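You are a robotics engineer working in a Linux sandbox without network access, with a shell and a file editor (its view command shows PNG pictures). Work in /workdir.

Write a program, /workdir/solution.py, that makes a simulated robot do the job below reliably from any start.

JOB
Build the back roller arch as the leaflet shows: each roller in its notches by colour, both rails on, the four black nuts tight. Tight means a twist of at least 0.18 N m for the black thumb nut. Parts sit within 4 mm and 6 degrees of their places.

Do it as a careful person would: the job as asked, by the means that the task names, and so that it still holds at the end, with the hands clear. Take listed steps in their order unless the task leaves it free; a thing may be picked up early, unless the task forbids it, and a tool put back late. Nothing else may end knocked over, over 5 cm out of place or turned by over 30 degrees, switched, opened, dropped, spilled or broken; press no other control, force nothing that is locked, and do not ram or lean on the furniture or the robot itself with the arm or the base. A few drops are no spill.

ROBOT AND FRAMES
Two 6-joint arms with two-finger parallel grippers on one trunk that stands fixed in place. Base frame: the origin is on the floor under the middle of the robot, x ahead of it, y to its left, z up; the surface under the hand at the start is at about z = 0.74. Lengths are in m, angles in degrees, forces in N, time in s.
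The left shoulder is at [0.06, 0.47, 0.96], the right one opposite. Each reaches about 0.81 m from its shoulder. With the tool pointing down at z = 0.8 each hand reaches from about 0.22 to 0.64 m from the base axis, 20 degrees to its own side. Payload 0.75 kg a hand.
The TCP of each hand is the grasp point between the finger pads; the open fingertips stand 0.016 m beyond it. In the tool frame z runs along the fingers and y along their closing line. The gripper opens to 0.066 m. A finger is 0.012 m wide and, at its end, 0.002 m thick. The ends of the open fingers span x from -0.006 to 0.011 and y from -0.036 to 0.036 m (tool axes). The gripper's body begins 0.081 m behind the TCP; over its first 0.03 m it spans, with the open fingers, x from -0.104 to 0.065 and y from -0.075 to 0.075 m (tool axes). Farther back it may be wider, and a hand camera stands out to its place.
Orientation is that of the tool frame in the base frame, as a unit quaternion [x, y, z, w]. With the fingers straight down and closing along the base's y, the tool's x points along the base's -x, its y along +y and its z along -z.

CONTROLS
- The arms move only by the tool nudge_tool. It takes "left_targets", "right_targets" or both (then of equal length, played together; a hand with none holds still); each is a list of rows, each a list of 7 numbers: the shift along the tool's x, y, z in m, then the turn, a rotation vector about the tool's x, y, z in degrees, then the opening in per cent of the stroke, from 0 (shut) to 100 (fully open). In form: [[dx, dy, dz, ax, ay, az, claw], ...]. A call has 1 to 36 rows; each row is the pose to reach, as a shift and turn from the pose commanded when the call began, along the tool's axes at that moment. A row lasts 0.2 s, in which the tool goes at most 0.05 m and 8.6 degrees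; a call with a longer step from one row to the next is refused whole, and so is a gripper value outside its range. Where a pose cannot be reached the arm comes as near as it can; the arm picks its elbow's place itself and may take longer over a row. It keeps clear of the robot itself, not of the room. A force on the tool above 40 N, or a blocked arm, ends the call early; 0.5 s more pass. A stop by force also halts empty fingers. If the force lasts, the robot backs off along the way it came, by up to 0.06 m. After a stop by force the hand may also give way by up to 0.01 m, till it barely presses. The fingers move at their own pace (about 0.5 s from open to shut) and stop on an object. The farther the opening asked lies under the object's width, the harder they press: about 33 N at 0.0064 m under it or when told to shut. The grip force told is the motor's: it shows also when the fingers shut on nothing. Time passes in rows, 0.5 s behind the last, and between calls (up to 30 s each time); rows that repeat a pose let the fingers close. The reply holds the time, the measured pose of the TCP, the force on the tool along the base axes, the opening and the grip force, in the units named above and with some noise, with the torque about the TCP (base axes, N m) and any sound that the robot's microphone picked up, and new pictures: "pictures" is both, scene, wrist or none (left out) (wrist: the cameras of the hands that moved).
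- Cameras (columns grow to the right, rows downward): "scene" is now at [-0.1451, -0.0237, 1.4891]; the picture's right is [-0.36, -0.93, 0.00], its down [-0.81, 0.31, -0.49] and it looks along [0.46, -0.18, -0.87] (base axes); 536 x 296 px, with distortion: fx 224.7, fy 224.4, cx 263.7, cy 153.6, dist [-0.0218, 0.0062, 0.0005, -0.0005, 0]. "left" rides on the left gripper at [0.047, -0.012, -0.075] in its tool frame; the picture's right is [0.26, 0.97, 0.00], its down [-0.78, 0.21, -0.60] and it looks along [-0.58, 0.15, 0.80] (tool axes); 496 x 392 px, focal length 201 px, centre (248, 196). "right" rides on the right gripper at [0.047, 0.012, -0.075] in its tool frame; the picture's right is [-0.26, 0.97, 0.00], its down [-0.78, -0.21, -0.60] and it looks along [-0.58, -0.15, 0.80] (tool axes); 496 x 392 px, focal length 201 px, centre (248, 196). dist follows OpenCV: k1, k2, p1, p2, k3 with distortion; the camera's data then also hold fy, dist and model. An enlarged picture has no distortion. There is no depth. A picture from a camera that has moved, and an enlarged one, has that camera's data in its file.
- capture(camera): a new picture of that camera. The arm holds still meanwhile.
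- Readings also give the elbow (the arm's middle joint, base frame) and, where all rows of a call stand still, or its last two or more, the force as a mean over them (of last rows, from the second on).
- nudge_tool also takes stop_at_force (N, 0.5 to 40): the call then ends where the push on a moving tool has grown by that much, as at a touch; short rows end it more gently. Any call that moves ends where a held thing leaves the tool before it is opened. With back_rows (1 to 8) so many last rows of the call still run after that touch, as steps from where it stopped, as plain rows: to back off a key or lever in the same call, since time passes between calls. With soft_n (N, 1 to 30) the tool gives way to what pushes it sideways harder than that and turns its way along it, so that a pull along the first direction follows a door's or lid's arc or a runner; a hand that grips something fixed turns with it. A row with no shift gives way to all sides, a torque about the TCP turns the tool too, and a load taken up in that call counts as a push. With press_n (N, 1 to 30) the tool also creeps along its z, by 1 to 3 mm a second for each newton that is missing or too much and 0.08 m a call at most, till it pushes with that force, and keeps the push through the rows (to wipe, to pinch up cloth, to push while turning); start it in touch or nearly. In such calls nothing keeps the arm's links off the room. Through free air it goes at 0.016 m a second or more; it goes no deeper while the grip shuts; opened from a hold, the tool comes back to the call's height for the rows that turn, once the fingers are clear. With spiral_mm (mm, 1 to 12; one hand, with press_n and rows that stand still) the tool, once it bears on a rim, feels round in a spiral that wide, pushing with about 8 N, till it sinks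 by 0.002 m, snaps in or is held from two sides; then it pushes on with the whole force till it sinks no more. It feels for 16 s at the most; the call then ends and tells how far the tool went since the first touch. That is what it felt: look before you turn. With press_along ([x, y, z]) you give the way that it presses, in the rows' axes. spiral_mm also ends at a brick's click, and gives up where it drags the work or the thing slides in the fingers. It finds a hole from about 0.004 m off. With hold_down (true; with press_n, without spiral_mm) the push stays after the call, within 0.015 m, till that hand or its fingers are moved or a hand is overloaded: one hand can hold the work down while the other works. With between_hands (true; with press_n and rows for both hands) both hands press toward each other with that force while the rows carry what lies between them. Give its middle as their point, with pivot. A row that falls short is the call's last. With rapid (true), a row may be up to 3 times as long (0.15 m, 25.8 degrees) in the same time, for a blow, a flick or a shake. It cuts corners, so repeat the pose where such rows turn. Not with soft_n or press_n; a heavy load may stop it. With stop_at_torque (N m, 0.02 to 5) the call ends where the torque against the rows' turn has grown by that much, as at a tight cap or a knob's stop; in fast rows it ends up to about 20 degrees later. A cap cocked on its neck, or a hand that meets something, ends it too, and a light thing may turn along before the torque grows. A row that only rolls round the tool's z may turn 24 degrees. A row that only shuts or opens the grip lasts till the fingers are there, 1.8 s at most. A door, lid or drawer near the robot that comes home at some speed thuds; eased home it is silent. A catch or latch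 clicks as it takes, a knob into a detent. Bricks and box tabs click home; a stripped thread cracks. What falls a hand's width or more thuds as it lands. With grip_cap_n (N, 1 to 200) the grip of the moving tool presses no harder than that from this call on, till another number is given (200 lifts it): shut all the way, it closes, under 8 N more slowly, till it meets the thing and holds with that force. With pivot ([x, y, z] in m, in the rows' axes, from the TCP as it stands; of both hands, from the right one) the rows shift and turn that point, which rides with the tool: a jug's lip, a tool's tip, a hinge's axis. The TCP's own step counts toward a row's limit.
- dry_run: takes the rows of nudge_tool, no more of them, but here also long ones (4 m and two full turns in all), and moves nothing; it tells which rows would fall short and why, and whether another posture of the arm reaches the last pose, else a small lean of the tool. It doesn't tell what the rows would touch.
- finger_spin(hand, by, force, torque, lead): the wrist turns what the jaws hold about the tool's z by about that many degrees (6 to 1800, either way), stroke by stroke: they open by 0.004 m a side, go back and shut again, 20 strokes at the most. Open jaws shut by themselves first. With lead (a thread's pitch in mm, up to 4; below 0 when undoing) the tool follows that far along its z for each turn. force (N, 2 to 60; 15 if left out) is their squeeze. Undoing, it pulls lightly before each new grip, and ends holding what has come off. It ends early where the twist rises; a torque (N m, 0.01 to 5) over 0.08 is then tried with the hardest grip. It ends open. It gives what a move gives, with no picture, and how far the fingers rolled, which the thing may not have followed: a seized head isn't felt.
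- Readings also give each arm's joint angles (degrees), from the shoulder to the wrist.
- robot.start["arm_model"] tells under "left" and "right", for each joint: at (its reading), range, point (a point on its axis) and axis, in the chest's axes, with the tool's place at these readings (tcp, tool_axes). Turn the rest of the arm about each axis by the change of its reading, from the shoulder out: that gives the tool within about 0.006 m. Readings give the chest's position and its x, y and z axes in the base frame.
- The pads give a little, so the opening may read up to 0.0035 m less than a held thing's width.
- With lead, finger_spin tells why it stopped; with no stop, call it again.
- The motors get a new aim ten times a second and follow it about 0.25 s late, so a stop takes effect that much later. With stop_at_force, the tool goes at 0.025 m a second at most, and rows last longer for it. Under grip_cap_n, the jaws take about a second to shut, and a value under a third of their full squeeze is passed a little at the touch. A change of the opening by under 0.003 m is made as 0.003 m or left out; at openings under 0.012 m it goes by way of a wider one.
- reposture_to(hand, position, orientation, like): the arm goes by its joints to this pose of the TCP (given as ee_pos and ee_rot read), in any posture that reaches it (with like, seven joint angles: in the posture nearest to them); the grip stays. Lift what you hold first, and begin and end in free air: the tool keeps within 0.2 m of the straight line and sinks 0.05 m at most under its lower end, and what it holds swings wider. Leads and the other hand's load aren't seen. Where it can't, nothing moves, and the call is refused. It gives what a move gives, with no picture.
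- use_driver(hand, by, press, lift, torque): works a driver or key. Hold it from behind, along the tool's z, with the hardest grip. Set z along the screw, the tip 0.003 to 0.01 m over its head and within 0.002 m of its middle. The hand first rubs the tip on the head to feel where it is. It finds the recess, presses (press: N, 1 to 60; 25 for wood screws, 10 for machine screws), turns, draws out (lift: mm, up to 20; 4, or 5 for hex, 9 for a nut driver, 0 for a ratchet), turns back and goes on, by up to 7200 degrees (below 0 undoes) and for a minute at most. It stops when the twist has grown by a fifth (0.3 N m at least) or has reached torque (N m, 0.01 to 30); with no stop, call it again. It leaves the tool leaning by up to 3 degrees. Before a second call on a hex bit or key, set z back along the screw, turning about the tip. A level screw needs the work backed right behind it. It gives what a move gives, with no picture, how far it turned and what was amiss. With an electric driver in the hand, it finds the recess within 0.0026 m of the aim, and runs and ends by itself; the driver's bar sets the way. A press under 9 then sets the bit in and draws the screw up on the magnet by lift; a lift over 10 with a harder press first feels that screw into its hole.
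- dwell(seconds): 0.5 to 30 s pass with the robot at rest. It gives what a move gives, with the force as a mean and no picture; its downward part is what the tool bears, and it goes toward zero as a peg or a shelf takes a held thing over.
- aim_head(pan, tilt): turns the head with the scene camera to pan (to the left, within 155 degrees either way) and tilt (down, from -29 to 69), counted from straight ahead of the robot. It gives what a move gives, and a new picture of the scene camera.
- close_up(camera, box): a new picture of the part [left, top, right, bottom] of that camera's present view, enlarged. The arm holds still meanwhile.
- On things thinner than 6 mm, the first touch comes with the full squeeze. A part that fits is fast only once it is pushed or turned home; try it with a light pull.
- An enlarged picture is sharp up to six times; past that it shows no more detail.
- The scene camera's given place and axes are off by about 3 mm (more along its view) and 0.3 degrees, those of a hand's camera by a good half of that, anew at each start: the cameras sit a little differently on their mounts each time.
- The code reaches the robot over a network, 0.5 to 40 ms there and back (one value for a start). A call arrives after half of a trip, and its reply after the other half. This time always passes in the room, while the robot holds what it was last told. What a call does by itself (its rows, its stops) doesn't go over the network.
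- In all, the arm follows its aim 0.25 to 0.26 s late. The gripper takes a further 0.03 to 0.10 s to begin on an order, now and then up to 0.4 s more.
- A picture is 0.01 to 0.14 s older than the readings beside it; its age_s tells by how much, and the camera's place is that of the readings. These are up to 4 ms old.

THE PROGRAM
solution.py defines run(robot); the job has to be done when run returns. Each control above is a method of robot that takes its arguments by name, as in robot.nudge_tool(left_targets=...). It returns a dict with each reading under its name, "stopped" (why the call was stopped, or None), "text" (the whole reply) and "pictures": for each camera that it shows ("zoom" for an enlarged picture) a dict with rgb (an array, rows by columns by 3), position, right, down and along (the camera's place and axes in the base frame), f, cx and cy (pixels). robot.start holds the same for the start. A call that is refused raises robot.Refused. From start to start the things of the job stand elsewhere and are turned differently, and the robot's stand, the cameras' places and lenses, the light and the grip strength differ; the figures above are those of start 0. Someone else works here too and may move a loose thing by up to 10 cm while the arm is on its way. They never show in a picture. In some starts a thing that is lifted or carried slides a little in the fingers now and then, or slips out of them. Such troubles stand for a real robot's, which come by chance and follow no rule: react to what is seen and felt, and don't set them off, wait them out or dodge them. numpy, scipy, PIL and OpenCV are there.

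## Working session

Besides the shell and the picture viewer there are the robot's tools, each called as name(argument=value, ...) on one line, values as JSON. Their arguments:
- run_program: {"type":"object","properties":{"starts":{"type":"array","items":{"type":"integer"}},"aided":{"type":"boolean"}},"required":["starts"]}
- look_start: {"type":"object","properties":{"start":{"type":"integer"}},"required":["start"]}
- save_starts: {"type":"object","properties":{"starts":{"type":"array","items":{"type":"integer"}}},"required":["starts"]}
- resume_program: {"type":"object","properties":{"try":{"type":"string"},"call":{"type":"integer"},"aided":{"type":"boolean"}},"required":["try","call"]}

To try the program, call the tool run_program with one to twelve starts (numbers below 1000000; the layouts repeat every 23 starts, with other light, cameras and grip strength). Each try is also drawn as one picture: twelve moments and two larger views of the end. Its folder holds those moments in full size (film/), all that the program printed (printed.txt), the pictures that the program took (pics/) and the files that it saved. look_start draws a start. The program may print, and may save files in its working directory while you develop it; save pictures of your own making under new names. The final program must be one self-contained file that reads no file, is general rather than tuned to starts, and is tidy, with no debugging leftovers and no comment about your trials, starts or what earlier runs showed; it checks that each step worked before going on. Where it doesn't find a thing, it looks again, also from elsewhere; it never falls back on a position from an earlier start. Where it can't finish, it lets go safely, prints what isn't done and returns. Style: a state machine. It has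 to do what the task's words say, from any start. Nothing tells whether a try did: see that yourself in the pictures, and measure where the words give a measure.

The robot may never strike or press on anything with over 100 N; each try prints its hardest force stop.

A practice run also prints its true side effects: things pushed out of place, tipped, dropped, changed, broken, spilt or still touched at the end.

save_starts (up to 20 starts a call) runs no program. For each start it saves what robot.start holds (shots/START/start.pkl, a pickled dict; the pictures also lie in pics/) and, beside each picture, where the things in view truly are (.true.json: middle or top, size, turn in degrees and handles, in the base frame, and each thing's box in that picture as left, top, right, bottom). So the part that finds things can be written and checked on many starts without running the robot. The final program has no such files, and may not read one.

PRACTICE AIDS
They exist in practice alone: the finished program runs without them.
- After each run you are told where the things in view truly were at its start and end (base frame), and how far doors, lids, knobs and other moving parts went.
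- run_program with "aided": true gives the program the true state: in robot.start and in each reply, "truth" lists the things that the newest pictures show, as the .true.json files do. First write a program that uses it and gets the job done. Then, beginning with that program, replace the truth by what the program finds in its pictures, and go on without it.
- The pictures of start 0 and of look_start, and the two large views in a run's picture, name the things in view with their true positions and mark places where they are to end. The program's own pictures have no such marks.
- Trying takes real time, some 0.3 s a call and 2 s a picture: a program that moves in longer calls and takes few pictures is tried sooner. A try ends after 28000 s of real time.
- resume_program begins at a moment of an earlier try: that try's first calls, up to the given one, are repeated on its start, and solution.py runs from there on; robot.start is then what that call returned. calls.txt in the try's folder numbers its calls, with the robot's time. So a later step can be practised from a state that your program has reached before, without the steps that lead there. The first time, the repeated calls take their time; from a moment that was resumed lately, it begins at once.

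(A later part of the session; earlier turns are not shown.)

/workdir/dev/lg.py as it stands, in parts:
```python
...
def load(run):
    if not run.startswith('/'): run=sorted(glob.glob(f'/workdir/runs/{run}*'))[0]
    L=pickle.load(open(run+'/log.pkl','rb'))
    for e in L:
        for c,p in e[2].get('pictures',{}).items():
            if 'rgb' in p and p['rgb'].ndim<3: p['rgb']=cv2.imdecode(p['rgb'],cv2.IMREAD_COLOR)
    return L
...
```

```bash
cd /workdir; cat tab.py; python3 tab.py; ls runs; ls start0 start0/pics
```

```text
import json,glob,pickle
for s in range(23):
    try: d=pickle.load(open(f'shots/{s}/start.pkl','rb'))
    except: continue
    T={}
    for c in ['scene','left','right']:
        for t in json.load(open(f'shots/{s}/pics/000_{c}.true.json'))['things']:
            T[(t['name'],tuple(t['centre']))]=t
    print('---',s,d['left_ee_pos'],d['right_ee_pos'],d['head pan, tilt'],d['pictures']['scene']['position'],d['chest position'])
    for nm in ['roller frame','ribbed roller rest','curved keeper rail','black thumb nut']:
        print('  ',nm,[(t['centre'],t['yaw']) for k,t in T.items() if k[0]==nm], [t['size'] for k,t in T.items() if k[0]==nm][:1])
    print('   ',[(k[0].split()[0],k[1][1]) for k in sorted(T,key=lambda k:-k[1][1]) if k[0].endswith('roller')])
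    print('   other',[(k[0],k[1]) for k in T if not k[0].endswith('roller') and k[0] not in ['roller frame','ribbed roller rest','curved keeper rail','black thumb nut']])
--- 0 [0.3472, 0.0595, 0.9646] [0.394, -0.2288, 1.0144] [-21.0, 60.3] [-0.1451 -0.0237  1.4891] [-0.0001, -0.0001, 0.96]
   roller frame [([0.52, -0.115, 0.771], -90.0)] [[0.36, 0.128, 0.062]]
   ribbed roller rest [([0.366, -0.127, 0.745], -91.0)] [[0.344, 0.1, 0.01]]
   curved keeper rail [([0.519, 0.103, 0.765], 0.0), ([0.52, -0.376, 0.765], 0.0)] [[0.36, 0.016, 0.051]]
   black thumb nut [([0.35, 0.156, 0.747], 55.0), ([0.471, 0.152, 0.747], -51.0), ([0.334, -0.442, 0.747], -178.0), ([0.44, -0.33, 0.747], 2.0)] [[0.026, 0.026, 0.014]]
    [('black', 0.013), ('teal', -0.043), ('beige', -0.099), ('beige', -0.155), ('black', -0.211), ('teal', -0.267)]
   other [('green plug', (0.405, -0.518, 0.747)), ('yellow plug', (0.37, -0.518, 0.747))]
--- 1 [0.3481, 0.0492, 1.0107] [0.4224, -0.2571, 0.9956] [3.1, 52.4] [-0.1323  0.004   1.4989] [0.0002, -0.0001, 0.9599]
   roller frame [([0.574, -0.106, 0.771], -89.0)] [[0.36, 0.128, 0.062]]
   ribbed roller rest [([0.364, -0.097, 0.745], -90.0)] [[0.344, 0.1, 0.01]]
   curved keeper rail [([0.513, 0.114, 0.765], 3.0), ([0.494, -0.358, 0.765], -13.0)] [[0.36, 0.016, 0.051]]
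   black thumb nut [([0.484, 0.171, 0.747], 135.0), ([0.628, 0.167, 0.747], 179.0), ([0.433, -0.444, 0.747], 111.0), ([0.63, -0.45, 0.747], 137.0)] [[0.026, 0.026, 0.014]]
    [('black', 0.043), ('teal', -0.013), ('beige', -0.069), ('beige', -0.125), ('black', -0.181), ('teal', -0.237)]
   other [('green plug', (0.405, -0.518, 0.747)), ('orange plug', (0.44, -0.518, 0.747))]
--- 2 [0.3489, 0.0448, 0.9643] [0.3489, -0.2297, 1.0289] [5.0, 45.0] [-0.126  0.007  1.509] [-0.0, 0.0, 0.9601]
   roller frame [([0.609, -0.108, 0.771], -95.0)] [[0.36, 0.128, 0.062]]
   ribbed roller rest [([0.413, -0.129, 0.745], -86.0)] [[0.344, 0.1, 0.01]]
   curved keeper rail [([0.555, 0.1, 0.765], 0.0), ([0.535, -0.328, 0.765], 0.0)] [[0.36, 0.016, 0.051]]
   black thumb nut [([0.401, 0.152, 0.747], 58.0), ([0.683, 0.145, 0.747], 172.0), ([0.432, -0.376, 0.747], 68.0), ([0.49, -0.427, 0.747], -152.0)] [[0.026, 0.026, 0.014]]
    [('black', 0.011), ('teal', -0.045), ('beige', -0.101), ('beige', -0.157), ('black', -0.213), ('teal', -0.269)]
   other [('blue plug', (0.385, -0.518, 0.747)), ('yellow plug', (0.42, -0.518, 0.747))]
--- 3 [0.2627, 0.1217, 1.0686] [0.3278, -0.1298, 1.022] [13.0, 54.7] [-0.1365  0.0163  1.496 ] [-0.0001, -0.0002, 0.9598]
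   roller frame [([0.555, -0.006, 0.771], -88.0)] [[0.36, 0.128, 0.062]]
   ribbed roller rest [([0.397, 0.002, 0.745], -91.0)] [[0.344, 0.1, 0.01]]
   curved keeper rail [([0.514, 0.205, 0.765], -1.0), ([0.483, -0.218, 0.765], 0.0)] [[0.36, 0.016, 0.051]]
   black thumb nut [([0.496, 0.257, 0.747], 113.0), ([0.608, 0.25, 0.747], 99.0), ([0.464, -0.295, 0.747], -173.0), ([0.649, -0.263, 0.747], 144.0)] [[0.026, 0.026, 0.014]]
    [('black', 0.142), ('teal', 0.086), ('beige', 0.03), ('beige', -0.026), ('black', -0.082), ('teal', -0.138)]
   other [('blue plug', (0.335, -0.418, 0.747)), ('yellow plug', (0.37, -0.418, 0.747))]
--- 4 [0.2779, 0.0791, 1.0737] [0.4151, -0.2687, 0.9878] [-18.4, 44.8] [-0.1296 -0.0258  1.5094] [0.0, -0.0001, 0.9601]
   roller frame [([0.589, -0.122, 0.771], -87.0)] [[0.36, 0.128, 0.062]]
   ribbed roller rest [([0.368, -0.116, 0.745], -89.0)] [[0.344, 0.1, 0.01]]
   curved keeper rail [([0.491, 0.093, 0.765], 2.0), ([0.51, -0.353, 0.765], 2.0)] [[0.36, 0.016, 0.051]]
   black thumb nut [([0.366, 0.148, 0.747], -49.0), ([0.655, 0.145, 0.747], 37.0), ([0.515, -0.431, 0.747], -41.0), ([0.611, -0.431, 0.747], -140.0)] [[0.026, 0.026, 0.014]]
    [('black', 0.024), ('teal', -0.032), ('beige', -0.088), ('beige', -0.144), ('black', -0.2), ('teal', -0.256)]
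   other [('green plug', (0.405, -0.518, 0.747)), ('orange plug', (0.44, -0.518, 0.747))]
--- 5 [0.3461, 0.2339, 1.0178] [0.334, -0.1123, 1.0343] [-10.8, 55.9] [-0.1371 -0.0134  1.4945] [-0.0001, 0.0001, 0.9599]
   roller frame [([0.599, 0.038, 0.771], -100.0)] [[0.36, 0.128, 0.062]]
   ribbed roller rest [([0.404, 0.047, 0.745], -95.0)] [[0.344, 0.1, 0.01]]
   curved keeper rail [([0.496, 0.256, 0.765], 0.0), ([0.523, -0.19, 0.765], 0.0)] [[0.36, 0.016, 0.051]]
   black thumb nut [([0.357, 0.301, 0.747], 148.0), ([0.617, 0.311, 0.747], 122.0), ([0.582, -0.231, 0.747], -50.0)] [[0.026, 0.026, 0.014]]
    [('black', 0.187), ('teal', 0.131), ('beige', 0.075), ('beige', 0.019), ('black', -0.036), ('teal', -0.092)]
   other [('blue plug', (0.335, -0.368, 0.747)), ('yellow plug', (0.37, -0.368, 0.747)), ('green plug', (0.405, -0.368, 0.747))]
--- 6 [0.3251, 0.1379, 1.0358] [0.3678, -0.1962, 1.0148] [-11.4, 53.0] [-0.1343 -0.0147  1.4982] [0.0001, -0.0001, 0.9599]
   roller frame [([0.568, -0.009, 0.771], -93.0)] [[0.36, 0.128, 0.062]]
   ribbed roller rest [([0.39, -0.012, 0.745], -88.0)] [[0.344, 0.1, 0.01]]
   curved keeper rail [([0.505, 0.2, 0.765], 0.0), ([0.522, -0.265, 0.765], -6.0)] [[0.36, 0.016, 0.051]]
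   black thumb nut [([0.399, 0.241, 0.747], 17.0), ([0.589, 0.246, 0.747], -9.0), ([0.381, -0.343, 0.747], 27.0), ([0.497, -0.34, 0.747], 64.0)] [[0.026, 0.026, 0.014]]
    [('black', 0.128), ('teal', 0.072), ('beige', 0.016), ('beige', -0.04), ('black', -0.096), ('teal', -0.152)]
   other [('yellow plug', (0.37, -0.418, 0.747)), ('green plug', (0.405, -0.418, 0.747))]
--- 7 [0.3282, 0.1293, 0.9965] [0.2997, -0.1864, 1.0895] [-12.7, 51.4] [-0.1332 -0.0167  1.5003] [-0.0, -0.0001, 0.9598]
   roller frame [([0.58, -0.073, 0.771], -97.0)] [[0.36, 0.128, 0.062]]
   ribbed roller rest [([0.391, -0.065, 0.745], -91.0)] [[0.344, 0.1, 0.01]]
   curved keeper rail [([0.523, 0.147, 0.765], 1.0), ([0.494, -0.301, 0.765], 2.0)] [[0.36, 0.016, 0.051]]
   black thumb nut [([0.443, 0.206, 0.747], -162.0), ([0.662, 0.205, 0.747], -149.0), ([0.473, -0.362, 0.747], 100.0), ([0.743, -0.295, 0.747], -178.0)] [[0.026, 0.026, 0.014]]
    [('black', 0.075), ('teal', 0.019), ('beige', -0.037), ('beige', -0.093), ('black', -0.149), ('teal', -0.205)]
   other [('blue plug', (0.335, -0.468, 0.747)), ('yellow plug', (0.37, -0.468, 0.747))]
--- 8 [0.3451, 0.071, 1.0132] [0.3795, -0.3115, 1.0182] [-17.2, 52.4] [-0.1357 -0.022   1.4989] [-0.0001, 0.0, 0.9597]
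   roller frame [([0.563, -0.124, 0.771], -82.0)] [[0.36, 0.128, 0.062]]
   ribbed roller rest [([0.358, -0.1, 0.745], -89.0)] [[0.344, 0.1, 0.01]]
   curved keeper rail [([0.51, 0.102, 0.765], 0.0), ([0.488, -0.334, 0.765], 0.0)] [[0.36, 0.016, 0.051]]
   black thumb nut [([0.409, 0.166, 0.747], -96.0), ([0.47, 0.142, 0.747], 3.0), ([0.495, -0.423, 0.747], 83.0), ([0.653, -0.412, 0.747], 175.0)] [[0.026, 0.026, 0.014]]
    [('black', 0.04), ('teal', -0.016), ('beige', -0.072), ('beige', -0.128), ('black', -0.184), ('teal', -0.24)]
   other [('yellow plug', (0.37, -0.518, 0.747)), ('green plug', (0.405, -0.518, 0.747))]
--- 9 [0.3435, 0.0773, 0.9652] [0.3302, -0.2563, 1.0669] [-6.2, 48.0] [-0.1286 -0.0086  1.5049] [-0.0, -0.0001, 0.96]
   roller frame [([0.617, -0.132, 0.771], -90.0)] [[0.36, 0.128, 0.062]]
   ribbed roller rest [([0.436, -0.102, 0.745], -87.0)] [[0.344, 0.1, 0.01]]
   curved keeper rail [([0.561, 0.112, 0.765], 1.0), ([0.549, -0.341, 0.765], 1.0)] [[0.36, 0.016, 0.051]]
   black thumb nut [([0.488, 0.16, 0.747], -107.0), ([0.562, 0.164, 0.747], 110.0), ([0.481, -0.395, 0.747], 151.0), ([0.651, -0.398, 0.747], 140.0)] [[0.026, 0.026, 0.014]]
    [('black', 0.037), ('teal', -0.018), ('beige', -0.074), ('beige', -0.13), ('black', -0.186), ('teal', -0.242)]
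   other [('blue plug', (0.385, -0.518, 0.747)), ('yellow plug', (0.42, -0.518, 0.747))]
--- 10 [0.3295, 0.1265, 1.008] [0.3736, -0.185, 1.0069] [11.2, 57.9] [-0.1392  0.0133  1.4921] [0.0001, -0.0001, 0.9602]
   roller frame [([0.543, -0.01, 0.771], -91.0)] [[0.36, 0.128, 0.062]]
   ribbed roller rest [([0.384, -0.019, 0.745], -92.0)] [[0.344, 0.1, 0.01]]
   curved keeper rail [([0.498, 0.21, 0.765], 0.0), ([0.559, -0.218, 0.765], -1.0)] [[0.36, 0.016, 0.051]]
   black thumb nut [([0.328, 0.257, 0.747], -9.0), ([0.62, 0.279, 0.747], -81.0), ([0.399, -0.287, 0.747], -129.0), ([0.521, -0.284, 0.747], 157.0)] [[0.026, 0.026, 0.014]]
    [('black', 0.121), ('teal', 0.065), ('beige', 0.009), ('beige', -0.046), ('black', -0.102), ('teal', -0.158)]
   other [('yellow plug', (0.37, -0.418, 0.747)), ('green plug', (0.405, -0.418, 0.747))]
--- 11 [0.3419, 0.0848, 1.0178] [0.4216, -0.3017, 1.058] [-32.6, 44.3] [-0.1381 -0.0441  1.51  ] [-0.0001, -0.0, 0.9599]
   roller frame [([0.559, -0.125, 0.771], -95.0)] [[0.36, 0.128, 0.062]]
   ribbed roller rest [([0.358, -0.13, 0.745], -88.0)] [[0.344, 0.1, 0.01]]
   curved keeper rail [([0.484, 0.104, 0.765], -1.0), ([0.498, -0.343, 0.765], -1.0)] [[0.36, 0.016, 0.051]]
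   black thumb nut [([0.463, 0.149, 0.747], -151.0), ([0.682, 0.149, 0.747], 41.0), ([0.379, -0.411, 0.747], 95.0), ([0.582, -0.42, 0.747], 62.0)] [[0.026, 0.026, 0.014]]
    [('black', 0.01), ('teal', -0.046), ('beige', -0.102), ('beige', -0.158), ('black', -0.214), ('teal', -0.27)]
   other [('green plug', (0.405, -0.518, 0.747)), ('orange plug', (0.44, -0.518, 0.747))]
--- 12 [0.3498, 0.0409, 1.0209] [0.2955, -0.1934, 1.0885] [-23.6, 48.3] [-0.135  -0.0314  1.5044] [-0.0, -0.0002, 0.96]
   roller frame [([0.55, -0.128, 0.771], -92.0)] [[0.36, 0.128, 0.062]]
   ribbed roller rest [([0.378, -0.111, 0.745], -83.0)] [[0.344, 0.1, 0.01]]
   curved keeper rail [([0.492, 0.098, 0.765], 2.0), ([0.495, -0.348, 0.765], 3.0)] [[0.36, 0.016, 0.051]]
   black thumb nut [([0.443, 0.154, 0.747], -37.0), ([0.566, 0.172, 0.747], -97.0), ([0.402, -0.407, 0.747], 119.0), ([0.538, -0.424, 0.747], 69.0)] [[0.026, 0.026, 0.014]]
    [('black', 0.028), ('teal', -0.028), ('beige', -0.084), ('beige', -0.139), ('black', -0.195), ('teal', -0.25)]
   other []
--- 13 [0.3325, 0.1176, 0.9902] [0.269, -0.1044, 1.0648] [3.4, 44.1] [-0.1251  0.0048  1.5104] [-0.0001, 0.0002, 0.9601]
   roller frame [([0.576, -0.021, 0.771], -80.0)] [[0.36, 0.128, 0.062]]
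   ribbed roller rest [([0.378, -0.037, 0.745], -93.0)] [[0.344, 0.1, 0.01]]
   curved keeper rail [([0.536, 0.219, 0.765], 0.0), ([0.488, -0.242, 0.765], -1.0)] [[0.36, 0.016, 0.051]]
   black thumb nut [([0.412, 0.262, 0.747], 166.0), ([0.544, 0.264, 0.747], -119.0), ([0.559, -0.339, 0.747], -26.0), ([0.4, -0.301, 0.747], 161.0)] [[0.026, 0.026, 0.014]]
    [('black', 0.102), ('teal', 0.047), ('beige', -0.009), ('beige', -0.065), ('black', -0.121), ('teal', -0.177)]
   other []
--- 14 [0.3328, 0.1171, 1.0469] [0.3108, -0.168, 1.0604] [2.8, 58.6] [-0.1388  0.0033  1.4912] [-0.0001, 0.0, 0.9601]
   roller frame [([0.589, -0.019, 0.771], 98.0)] [[0.36, 0.128, 0.062]]
   ribbed roller rest [([0.385, -0.013, 0.745], -95.0)] [[0.344, 0.1, 0.01]]
   curved keeper rail [([0.488, 0.196, 0.765], 0.0), ([0.505, -0.24, 0.765], 0.0)] [[0.36, 0.016, 0.051]]
   black thumb nut [([0.351, 0.241, 0.747], 62.0), ([0.711, 0.199, 0.747], -49.0), ([0.515, -0.289, 0.747], -179.0), ([0.563, -0.306, 0.747], -115.0)] [[0.026, 0.026, 0.014]]
    [('black', 0.126), ('teal', 0.07), ('beige', 0.015), ('beige', -0.041), ('black', -0.097), ('teal', -0.153)]
   other [('blue plug', (0.335, -0.418, 0.747)), ('yellow plug', (0.37, -0.418, 0.747))]
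--- 15 [0.3341, 0.1146, 0.9971] [0.368, -0.1958, 0.9928] [3.0, 58.1] [-0.1382  0.0036  1.4919] [-0.0001, -0.0001, 0.96]
   roller frame [([0.578, -0.033, 0.771], -86.0)] [[0.36, 0.128, 0.062]]
   ribbed roller rest [([0.393, -0.024, 0.745], -89.0)] [[0.344, 0.1, 0.01]]
   curved keeper rail [([0.513, 0.198, 0.765], 1.0), ([0.512, -0.261, 0.765], 1.0)] [[0.36, 0.016, 0.051]]
   black thumb nut [([0.47, 0.261, 0.747], 178.0), ([0.568, 0.267, 0.747], 98.0), ([0.383, -0.314, 0.747], 38.0), ([0.593, -0.347, 0.747], 80.0)] [[0.026, 0.026, 0.014]]
    [('black', 0.116), ('teal', 0.06), ('beige', 0.004), ('beige', -0.052), ('black', -0.108), ('teal', -0.164)]
   other [('yellow plug', (0.37, -0.418, 0.747)), ('blue plug', (0.335, -0.418, 0.747))]
--- 16 [0.2611, 0.1242, 1.0743] [0.3192, -0.1504, 1.0212] [5.6, 50.9] [-0.1312  0.0074  1.5009] [-0.0, -0.0001, 0.9601]
   roller frame [([0.586, -0.023, 0.771], -88.0)] [[0.36, 0.128, 0.062]]
   ribbed roller rest [([0.38, -0.009, 0.745], -95.0)] [[0.344, 0.1, 0.01]]
   curved keeper rail [([0.487, 0.209, 0.765], -4.0), ([0.505, -0.24, 0.765], 0.0)] [[0.36, 0.016, 0.051]]
   black thumb nut [([0.384, 0.269, 0.747], -142.0), ([0.599, 0.275, 0.747], 90.0), ([0.439, -0.283, 0.747], -4.0), ([0.553, -0.28, 0.747], 21.0)] [[0.026, 0.026, 0.014]]
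    [('black', 0.131), ('teal', 0.075), ('beige', 0.019), ('beige', -0.037), ('black', -0.092), ('teal', -0.148)]
   other [('blue plug', (0.335, -0.418, 0.747)), ('yellow plug', (0.37, -0.418, 0.747))]
--- 17 [0.3087, 0.172, 1.0626] [0.3407, -0.0883, 1.0247] [20.4, 57.8] [-0.1421  0.024   1.4922] [-0.0001, -0.0001, 0.9599]
   roller frame [([0.609, 0.081, 0.771], -86.0)] [[0.36, 0.128, 0.062]]
   ribbed roller rest [([0.436, 0.097, 0.745], -93.0)] [[0.344, 0.1, 0.01]]
   curved keeper rail [([0.556, 0.319, 0.765], -1.0), ([0.607, -0.148, 0.765], -4.0)] [[0.36, 0.016, 0.051]]
   black thumb nut [([0.606, 0.37, 0.747], 24.0), ([0.679, 0.362, 0.747], -88.0), ([0.447, -0.206, 0.747], 62.0), ([0.725, -0.235, 0.747], -85.0)] [[0.026, 0.026, 0.014]]
    [('black', 0.236), ('teal', 0.18), ('beige', 0.124), ('beige', 0.069), ('black', 0.013), ('teal', -0.043)]
   other [('blue plug', (0.385, -0.318, 0.747)), ('yellow plug', (0.42, -0.318, 0.747))]
--- 18 [0.3657, 0.2012, 0.9877] [0.2782, -0.0763, 1.0638] [-7.5, 49.9] [-0.1306 -0.0101  1.5022] [-0.0001, -0.0001, 0.9597]
   roller frame [([0.585, 0.036, 0.771], 83.0)] [[0.36, 0.128, 0.062]]
   ribbed roller rest [([0.392, 0.038, 0.745], -98.0)] [[0.344, 0.1, 0.01]]
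   curved keeper rail [([0.505, 0.25, 0.765], 0.0), ([0.516, -0.189, 0.765], -2.0)] [[0.36, 0.016, 0.051]]
   black thumb nut [([0.436, 0.313, 0.747], -108.0), ([0.518, 0.306, 0.747], -49.0), ([0.45, -0.267, 0.747], -18.0), ([0.514, -0.275, 0.747], 156.0)] [[0.026, 0.026, 0.014]]
    [('black', 0.177), ('teal', 0.122), ('beige', 0.066), ('beige', 0.011), ('black', -0.045), ('teal', -0.1)]
   other [('blue plug', (0.335, -0.368, 0.747)), ('yellow plug', (0.37, -0.368, 0.747))]
--- 19 [0.2606, 0.1258, 1.0843] [0.2716, -0.0978, 1.0598] [8.6, 47.1] [-0.1283  0.0118  1.5061] [-0.0003, 0.0, 0.96]
   roller frame [([0.568, -0.026, 0.771], -90.0)] [[0.36, 0.128, 0.062]]
   ribbed roller rest [([0.417, 0.0, 0.745], -92.0)] [[0.344, 0.1, 0.01]]
   curved keeper rail [([0.582, 0.209, 0.765], 2.0), ([0.555, -0.24, 0.765], 0.0)] [[0.36, 0.016, 0.051]]
   black thumb nut [([0.496, 0.261, 0.747], 157.0), ([0.673, 0.133, 0.747], 119.0), ([0.421, -0.303, 0.747], -104.0), ([0.692, -0.323, 0.747], -143.0)] [[0.026, 0.026, 0.014]]
    [('black', 0.14), ('teal', 0.084), ('beige', 0.028), ('beige', -0.028), ('black', -0.084), ('teal', -0.14)]
   other []
--- 20 [0.3082, 0.1729, 1.0667] [0.3424, -0.0806, 1.0026] [20.3, 52.8] [-0.1373  0.0258  1.4984] [0.0, -0.0001, 0.9599]
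   roller frame [([0.635, 0.076, 0.771], -107.0)] [[0.36, 0.128, 0.062]]
   ribbed roller rest [([0.413, 0.08, 0.745], -91.0)] [[0.344, 0.1, 0.01]]
   curved keeper rail [([0.555, 0.308, 0.765], 2.0), ([0.534, -0.165, 0.765], 2.0)] [[0.36, 0.016, 0.051]]
   black thumb nut [([0.452, 0.377, 0.747], 7.0), ([0.755, 0.354, 0.747], 169.0), ([0.419, -0.227, 0.747], 116.0), ([0.697, -0.223, 0.747], -166.0)] [[0.026, 0.026, 0.014]]
    [('black', 0.22), ('teal', 0.164), ('beige', 0.108), ('beige', 0.052), ('black', -0.004), ('teal', -0.06)]
   other [('blue plug', (0.385, -0.318, 0.747)), ('yellow plug', (0.42, -0.318, 0.747))]
--- 21 [0.2793, 0.0741, 1.0501] [0.427, -0.3077, 0.9924] [-14.6, 52.3] [-0.1347 -0.0189  1.4991] [-0.0001, -0.0001, 0.9599]
   roller frame [([0.543, -0.124, 0.771], 86.0)] [[0.36, 0.128, 0.062]]
   ribbed roller rest [([0.368, -0.102, 0.745], -86.0)] [[0.344, 0.1, 0.01]]
   curved keeper rail [([0.455, 0.1, 0.765], 0.0), ([0.433, -0.336, 0.765], 1.0)] [[0.36, 0.016, 0.051]]
   black thumb nut [([0.316, 0.151, 0.747], -8.0), ([0.622, 0.148, 0.747], 29.0), ([0.402, -0.379, 0.747], 83.0), ([0.507, -0.441, 0.747], -118.0)] [[0.026, 0.026, 0.014]]
    [('black', 0.037), ('teal', -0.019), ('beige', -0.074), ('beige', -0.13), ('black', -0.186), ('teal', -0.242)]
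   other [('red plug', (0.425, -0.518, 0.747)), ('orange plug', (0.39, -0.518, 0.747))]
--- 22 [0.3496, 0.037, 0.9649] [0.3879, -0.2821, 1.0358] [-22.9, 54.6] [-0.1403 -0.0282  1.4961] [-0.0001, 0.0001, 0.96]
   roller frame [([0.557, -0.127, 0.771], -100.0)] [[0.36, 0.128, 0.062]]
   ribbed roller rest [([0.371, -0.096, 0.745], -90.0)] [[0.344, 0.1, 0.01]]
   curved keeper rail [([0.505, 0.1, 0.765], 0.0), ([0.499, -0.356, 0.765], -2.0)] [[0.36, 0.016, 0.051]]
   black thumb nut [([0.404, 0.158, 0.747], 133.0), ([0.613, 0.158, 0.747], -73.0), ([0.438, -0.416, 0.747], 51.0), ([0.552, -0.437, 0.747], 91.0)] [[0.026, 0.026, 0.014]]
    [('black', 0.044), ('teal', -0.012), ('beige', -0.068), ('beige', -0.124), ('black', -0.18), ('teal', -0.236)]
   other [('green plug', (0.405, -0.518, 0.747)), ('yellow plug', (0.37, -0.518, 0.747))]
002_start1
004_start0
004_start1
005_start0
006_start0
007_start0
007_start5
008_start101
008_start3
008_start40
009_start0
010_start14
010_start17
010_start19
010_start2
010_start20
010_start21
010_start7
010_start9
011_start1
012_start3
013_start3
014_start26
015_start26
start0:
pics

start0/pics:
000_left.json
000_left.png
000_right.json
000_right.png
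000_scene.json
000_scene.png
```

View /workdir/start0/pics/000_scene.png

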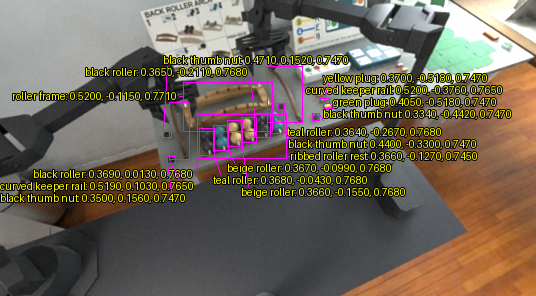

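```bash
cd /workdir; ls runs/015_start26; cat runs/015_start26/printed.txt | cut -c1-1500 | tail -75 | grep -v back | cut -c1-1300 | tail -42
```

```text
calls.txt
film
film.png
log.pkl
notes.pkl
pics
printed.txt
solution.py
[410 t810] turn 1648.65 [-7.   24.3  68.32] [ 0.13 -0.81  0.52] [-0.6, -1.2, 2.4]
[414 t817] [0.83 0.   0.68] [ -0.17  -0.08 -10.36] [0.01 0.02 1.  ] [550.46  -8.46]
[417 t827] turn 1748.65 [-3.   24.8  68.42] [ 2.12 -0.86  1.11] [0.2, 1.3, 2.8]
[421 t834] [0.83 0.   0.69] [ -0.18  -0.08 -10.65] [0.01 0.02 1.  ] [550.14  -8.67]
[426 t847] turn 1848.65 [11.   24.6  68.22] [ 2.02 -1.02  1.06] [-4.5, -1.6, 0.7]
[430 t854] [0.79 0.   0.68] [ -0.2   -0.07 -10.89] [0.01 0.02 1.  ] [549.62  -8.86]
[432 t862] turn 1948.65 [ 2.   24.3  68.61] [ 1.66 -1.76  0.47] [-0.4, -0.4, 0.1]
[436 t869] [0.78 0.   0.68] [ -0.2   -0.08 -11.13] [0.01 0.03 1.  ] [549.07  -9.07]
[443 t886] turn 2048.65 [ 8.   24.8  68.72] [-0.1  -0.74  0.09] [-4.9, -3.7, 1.2]
[447 t893] [0.79 0.   0.68] [ -0.21  -0.08 -11.51] [0.01 0.03 1.  ] [548.93  -9.17]
[449 t902] turn 2148.65 [-8.  24.6 68.8] [ 0.36 -0.8   0.46] [-0.2, -0.3, 2.4]
[453 t909] [0.81 0.   0.68] [ -0.22  -0.07 -11.81] [0.01 0.03 1.  ] [548.76  -9.35]
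   !! stopped 455 stopped in row 6 (right hand): the torque grew by the amount asked; the commanded pose is now the measured one
[455 t913] turn 2248.65 [-22.    24.3  -62.45] [-0.91 -3.12  0.91] [-2.7, 0.2, 0.8]
t: 912.7
left_ee_pos: [0.2419, 0.4361, 1.0596]
left_ee_rot: [0.066, 0.998, -0.018, 0.01]
left_contact_force: [0.6, -0.2, 0.1]
left_torque: [0.0, 0.02, 0.0]
left_finger_gap: 0.0659
left_finger_force: 0.1
left_joint angles: [8.5, -34.2, 0.0, 120.9, 2.0, 92.0, 0.9]
left_elbow: [-0.0578, 0.4881, 1.2419]
right_ee_pos: [0.6009, -0.1758, 0.7864]
right_ee_rot: [-0.534, 0.806, 0.131, 0.219]
right_contact_force: [-2.7, 0.2, 0.8]
right_torque: [0.02, -0.22, -0.22]
right_finger_gap: 0.0243
right_finger_force: 29.0
right_joint angles: [22.4, 51.9, 0.0, 65.5, 28.6, 43.6, -62.5]
right_elbow: [0.3121, -0.366, 1.098]
right joints allow a turn about the tool's z of: [240.0, -110.0]
chest position: [-0.0002, -0.0001, 0.9599]
chest axes: [[1.0, 0.0, -0.0001], [0.0, 1.0, 0.0], [0.0001, 0.0, 1.0]]
head pan, tilt: [0.1, 47.1]
stopped in row 6 (right hand): the torque grew by the amount asked; the commanded pose is now the measured one
[456 t914] [-25.    24.3  -62.98] [0.6002, -0.1762, 0.7863]
[457 t915] [-24.    24.3  -62.98] [0.6002, -0.1762, 0.7863]
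[458 t916] [-19.    24.3  -62.99] [0.6003, -0.1762, 0.7863]
[ 22.    24.3  -58.21][ 22.    24.3  -55.87][ 22.    24.3  -53.68][ 24.    24.3  -51.01][ 23.    24.3  -47.79][ 26.    24.3  -44.37][ 24.    24.3  -41.17][ 36.    24.3  -38.61][ 35.    24.6  -35.37][ 35.    24.6  -31.38][ 24.    24.6  -27.52][ 27.    24.8  -23.29][ 21.    24.8  -18.91][ 22.    24.8  -14.28][12.  24.8 -9.6][10.   24.8  -5.47][ 3.   24.6  -0.48][ 2.   24.6   4.13][ 8.   24.3   8.13][ 7.   24.3  11.89][11.   24.3  16.13][30.   24.3  19.29][30.   24.3  23.28][28.   24.3  26.43][15.   24.6  30.69][13.   24.6  33.87][19.   24.8  37.39][16.   24.8  40.53][ 6.  24.8 43.6][23.  24.6 46.6][ 0.  24.6 50.3][ 9.   24.3  52.03][ 2.  24.3 54.8][17.   24.3  56.33][25.   24.   58.41][13.  24.  60.1][17.   24.   62.49][20.   24.   63.92][499 t972] [0.84 0.   0.66] [ -0.22  -0.08 -11.95] [0.01 0.03 1.  ] [545.93 -10.57]
[ 35.    24.3  -78.99][ 27.   24.3 -77.3][ 49.    24.3  -76.88]
[515 t993] [0.8  0.69 0.7 ] [ -0.21  -0.08 -12.01] [0.01 0.03 1.  ] [545.82 -10.68]
```

```bash
cd /workdir/dev; cat > an9.py <<'E'
from lg import *
from scipy.spatial.transform import Rotation as R
np.set_printoptions(precision=2,suppress=True,linewidth=200)
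L=load('015')
out=[]
for i,(n,kw,r) in enumerate(L):
    if n=='nudge_tool' and i>330 and r['right_finger_gap']<.026:
        z=R.from_quat(r['right_ee_rot']).as_matrix()[:,2];t=np.array(r['right_torque'])
        out.append(f"{i}:{len(kw['right_targets'])}r Mz{t[2]*100:.0f} t6 {-(t@z)*100:.0f}")
print(' | '.join(out))
print([k for k in L[455][2]]); print(L[455][2].get('truth'))
print({n for n,kw,r in L if 'sound' in r.get('text','')},[ (i,r['text'].split('\n')[-1]) for i,(n,kw,r) in enumerate(L) if 'heard' in r.get('text','') or 'sound' in r.get('text','')][:5])
E
python3 an9.py
```

```text
336:3r Mz-6 t6 -1 | 337:30r Mz-3 t6 -0 | 338:4r Mz10 t6 -3 | 345:3r Mz-12 t6 -5 | 346:30r Mz1 t6 -7 | 347:4r Mz0 t6 -2 | 354:3r Mz7 t6 -6 | 355:30r Mz5 t6 -6 | 356:4r Mz-9 t6 -2 | 366:3r Mz10 t6 6 | 367:30r Mz-1 t6 -4 | 368:4r Mz-6 t6 -3 | 375:3r Mz-1 t6 -3 | 376:30r Mz0 t6 -8 | 377:4r Mz7 t6 -1 | 384:3r Mz1 t6 4 | 385:30r Mz1 t6 -8 | 386:4r Mz4 t6 -3 | 396:3r Mz-10 t6 -3 | 397:30r Mz-2 t6 -5 | 398:4r Mz2 t6 0 | 403:3r Mz-11 t6 -6 | 404:30r Mz4 t6 -6 | 405:4r Mz-5 t6 -10 | 409:3r Mz6 t6 3 | 410:30r Mz-7 t6 -7 | 411:4r Mz5 t6 6 | 416:3r Mz4 t6 -1 | 417:30r Mz-3 t6 -9 | 418:4r Mz3 t6 -7 | 425:3r Mz-7 t6 5 | 426:30r Mz11 t6 -0 | 427:4r Mz1 t6 1 | 431:3r Mz4 t6 -10 | 432:30r Mz2 t6 -2 | 433:4r Mz-7 t6 -4 | 442:3r Mz2 t6 3 | 443:30r Mz8 t6 0 | 444:4r Mz7 t6 -3 | 448:3r Mz-9 t6 2 | 449:30r Mz-8 t6 -5 | 450:4r Mz5 t6 -4 | 454:3r Mz-8 t6 1 | 455:30r Mz-22 t6 -10 | 456:3r Mz-25 t6 -11 | 457:3r Mz-24 t6 -11 | 458:3r Mz-19 t6 -7 | 459:4r Mz22 t6 2 | 460:4r Mz22 t6 6 | 461:4r Mz22 t6 17 | 462:4r Mz24 t6 11 | 463:4r Mz23 t6 14 | 464:4r Mz26 t6 17 | 465:4r Mz24 t6 14 | 466:4r Mz36 t6 28 | 467:4r Mz35 t6 22 | 468:4r Mz35 t6 29 | 469:4r Mz24 t6 19 | 470:4r Mz27 t6 13 | 471:4r Mz21 t6 23 | 472:4r Mz22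 t6 14 | 473:4r Mz12 t6 9 | 474:4r Mz10 t6 8 | 475:4r Mz3 t6 -1 | 476:4r Mz2 t6 -2 | 477:4r Mz8 t6 -3 | 478:4r Mz7 t6 5 | 479:4r Mz11 t6 6 | 480:4r Mz30 t6 22 | 481:4r Mz30 t6 18 | 482:4r Mz28 t6 22 | 483:4r Mz15 t6 18 | 484:4r Mz13 t6 20 | 485:4r Mz19 t6 18 | 486:4r Mz16 t6 21 | 487:4r Mz6 t6 8 | 488:4r Mz23 t6 10 | 489:4r Mz0 t6 -6 | 490:4r Mz9 t6 1 | 491:4r Mz2 t6 4 | 492:4r Mz17 t6 4 | 493:4r Mz25 t6 11 | 494:4r Mz13 t6 8 | 495:4r Mz17 t6 15 | 496:4r Mz20 t6 14 | 508:3r Mz-4 t6 -2 | 509:4r Mz35 t6 22 | 510:4r Mz27 t6 31 | 511:4r Mz49 t6 33 | 512:4r Mz-4 t6 -9
['stopped', 'text', 't', 'left_ee_pos', 'left_ee_rot', 'left_contact_force', 'left_torque', 'left_finger_gap', 'left_finger_force', 'left_joint angles', 'left_elbow', 'right_ee_pos', 'right_ee_rot', 'right_contact_force', 'right_torque', 'right_finger_gap', 'right_finger_force', 'right_joint angles', 'right_elbow', "right joints allow a turn about the tool's z of", 'chest position', 'chest axes', 'head pan, tilt', 'stopped in row 6 (right hand)', 'pictures', '_pic']
None
set() []
```

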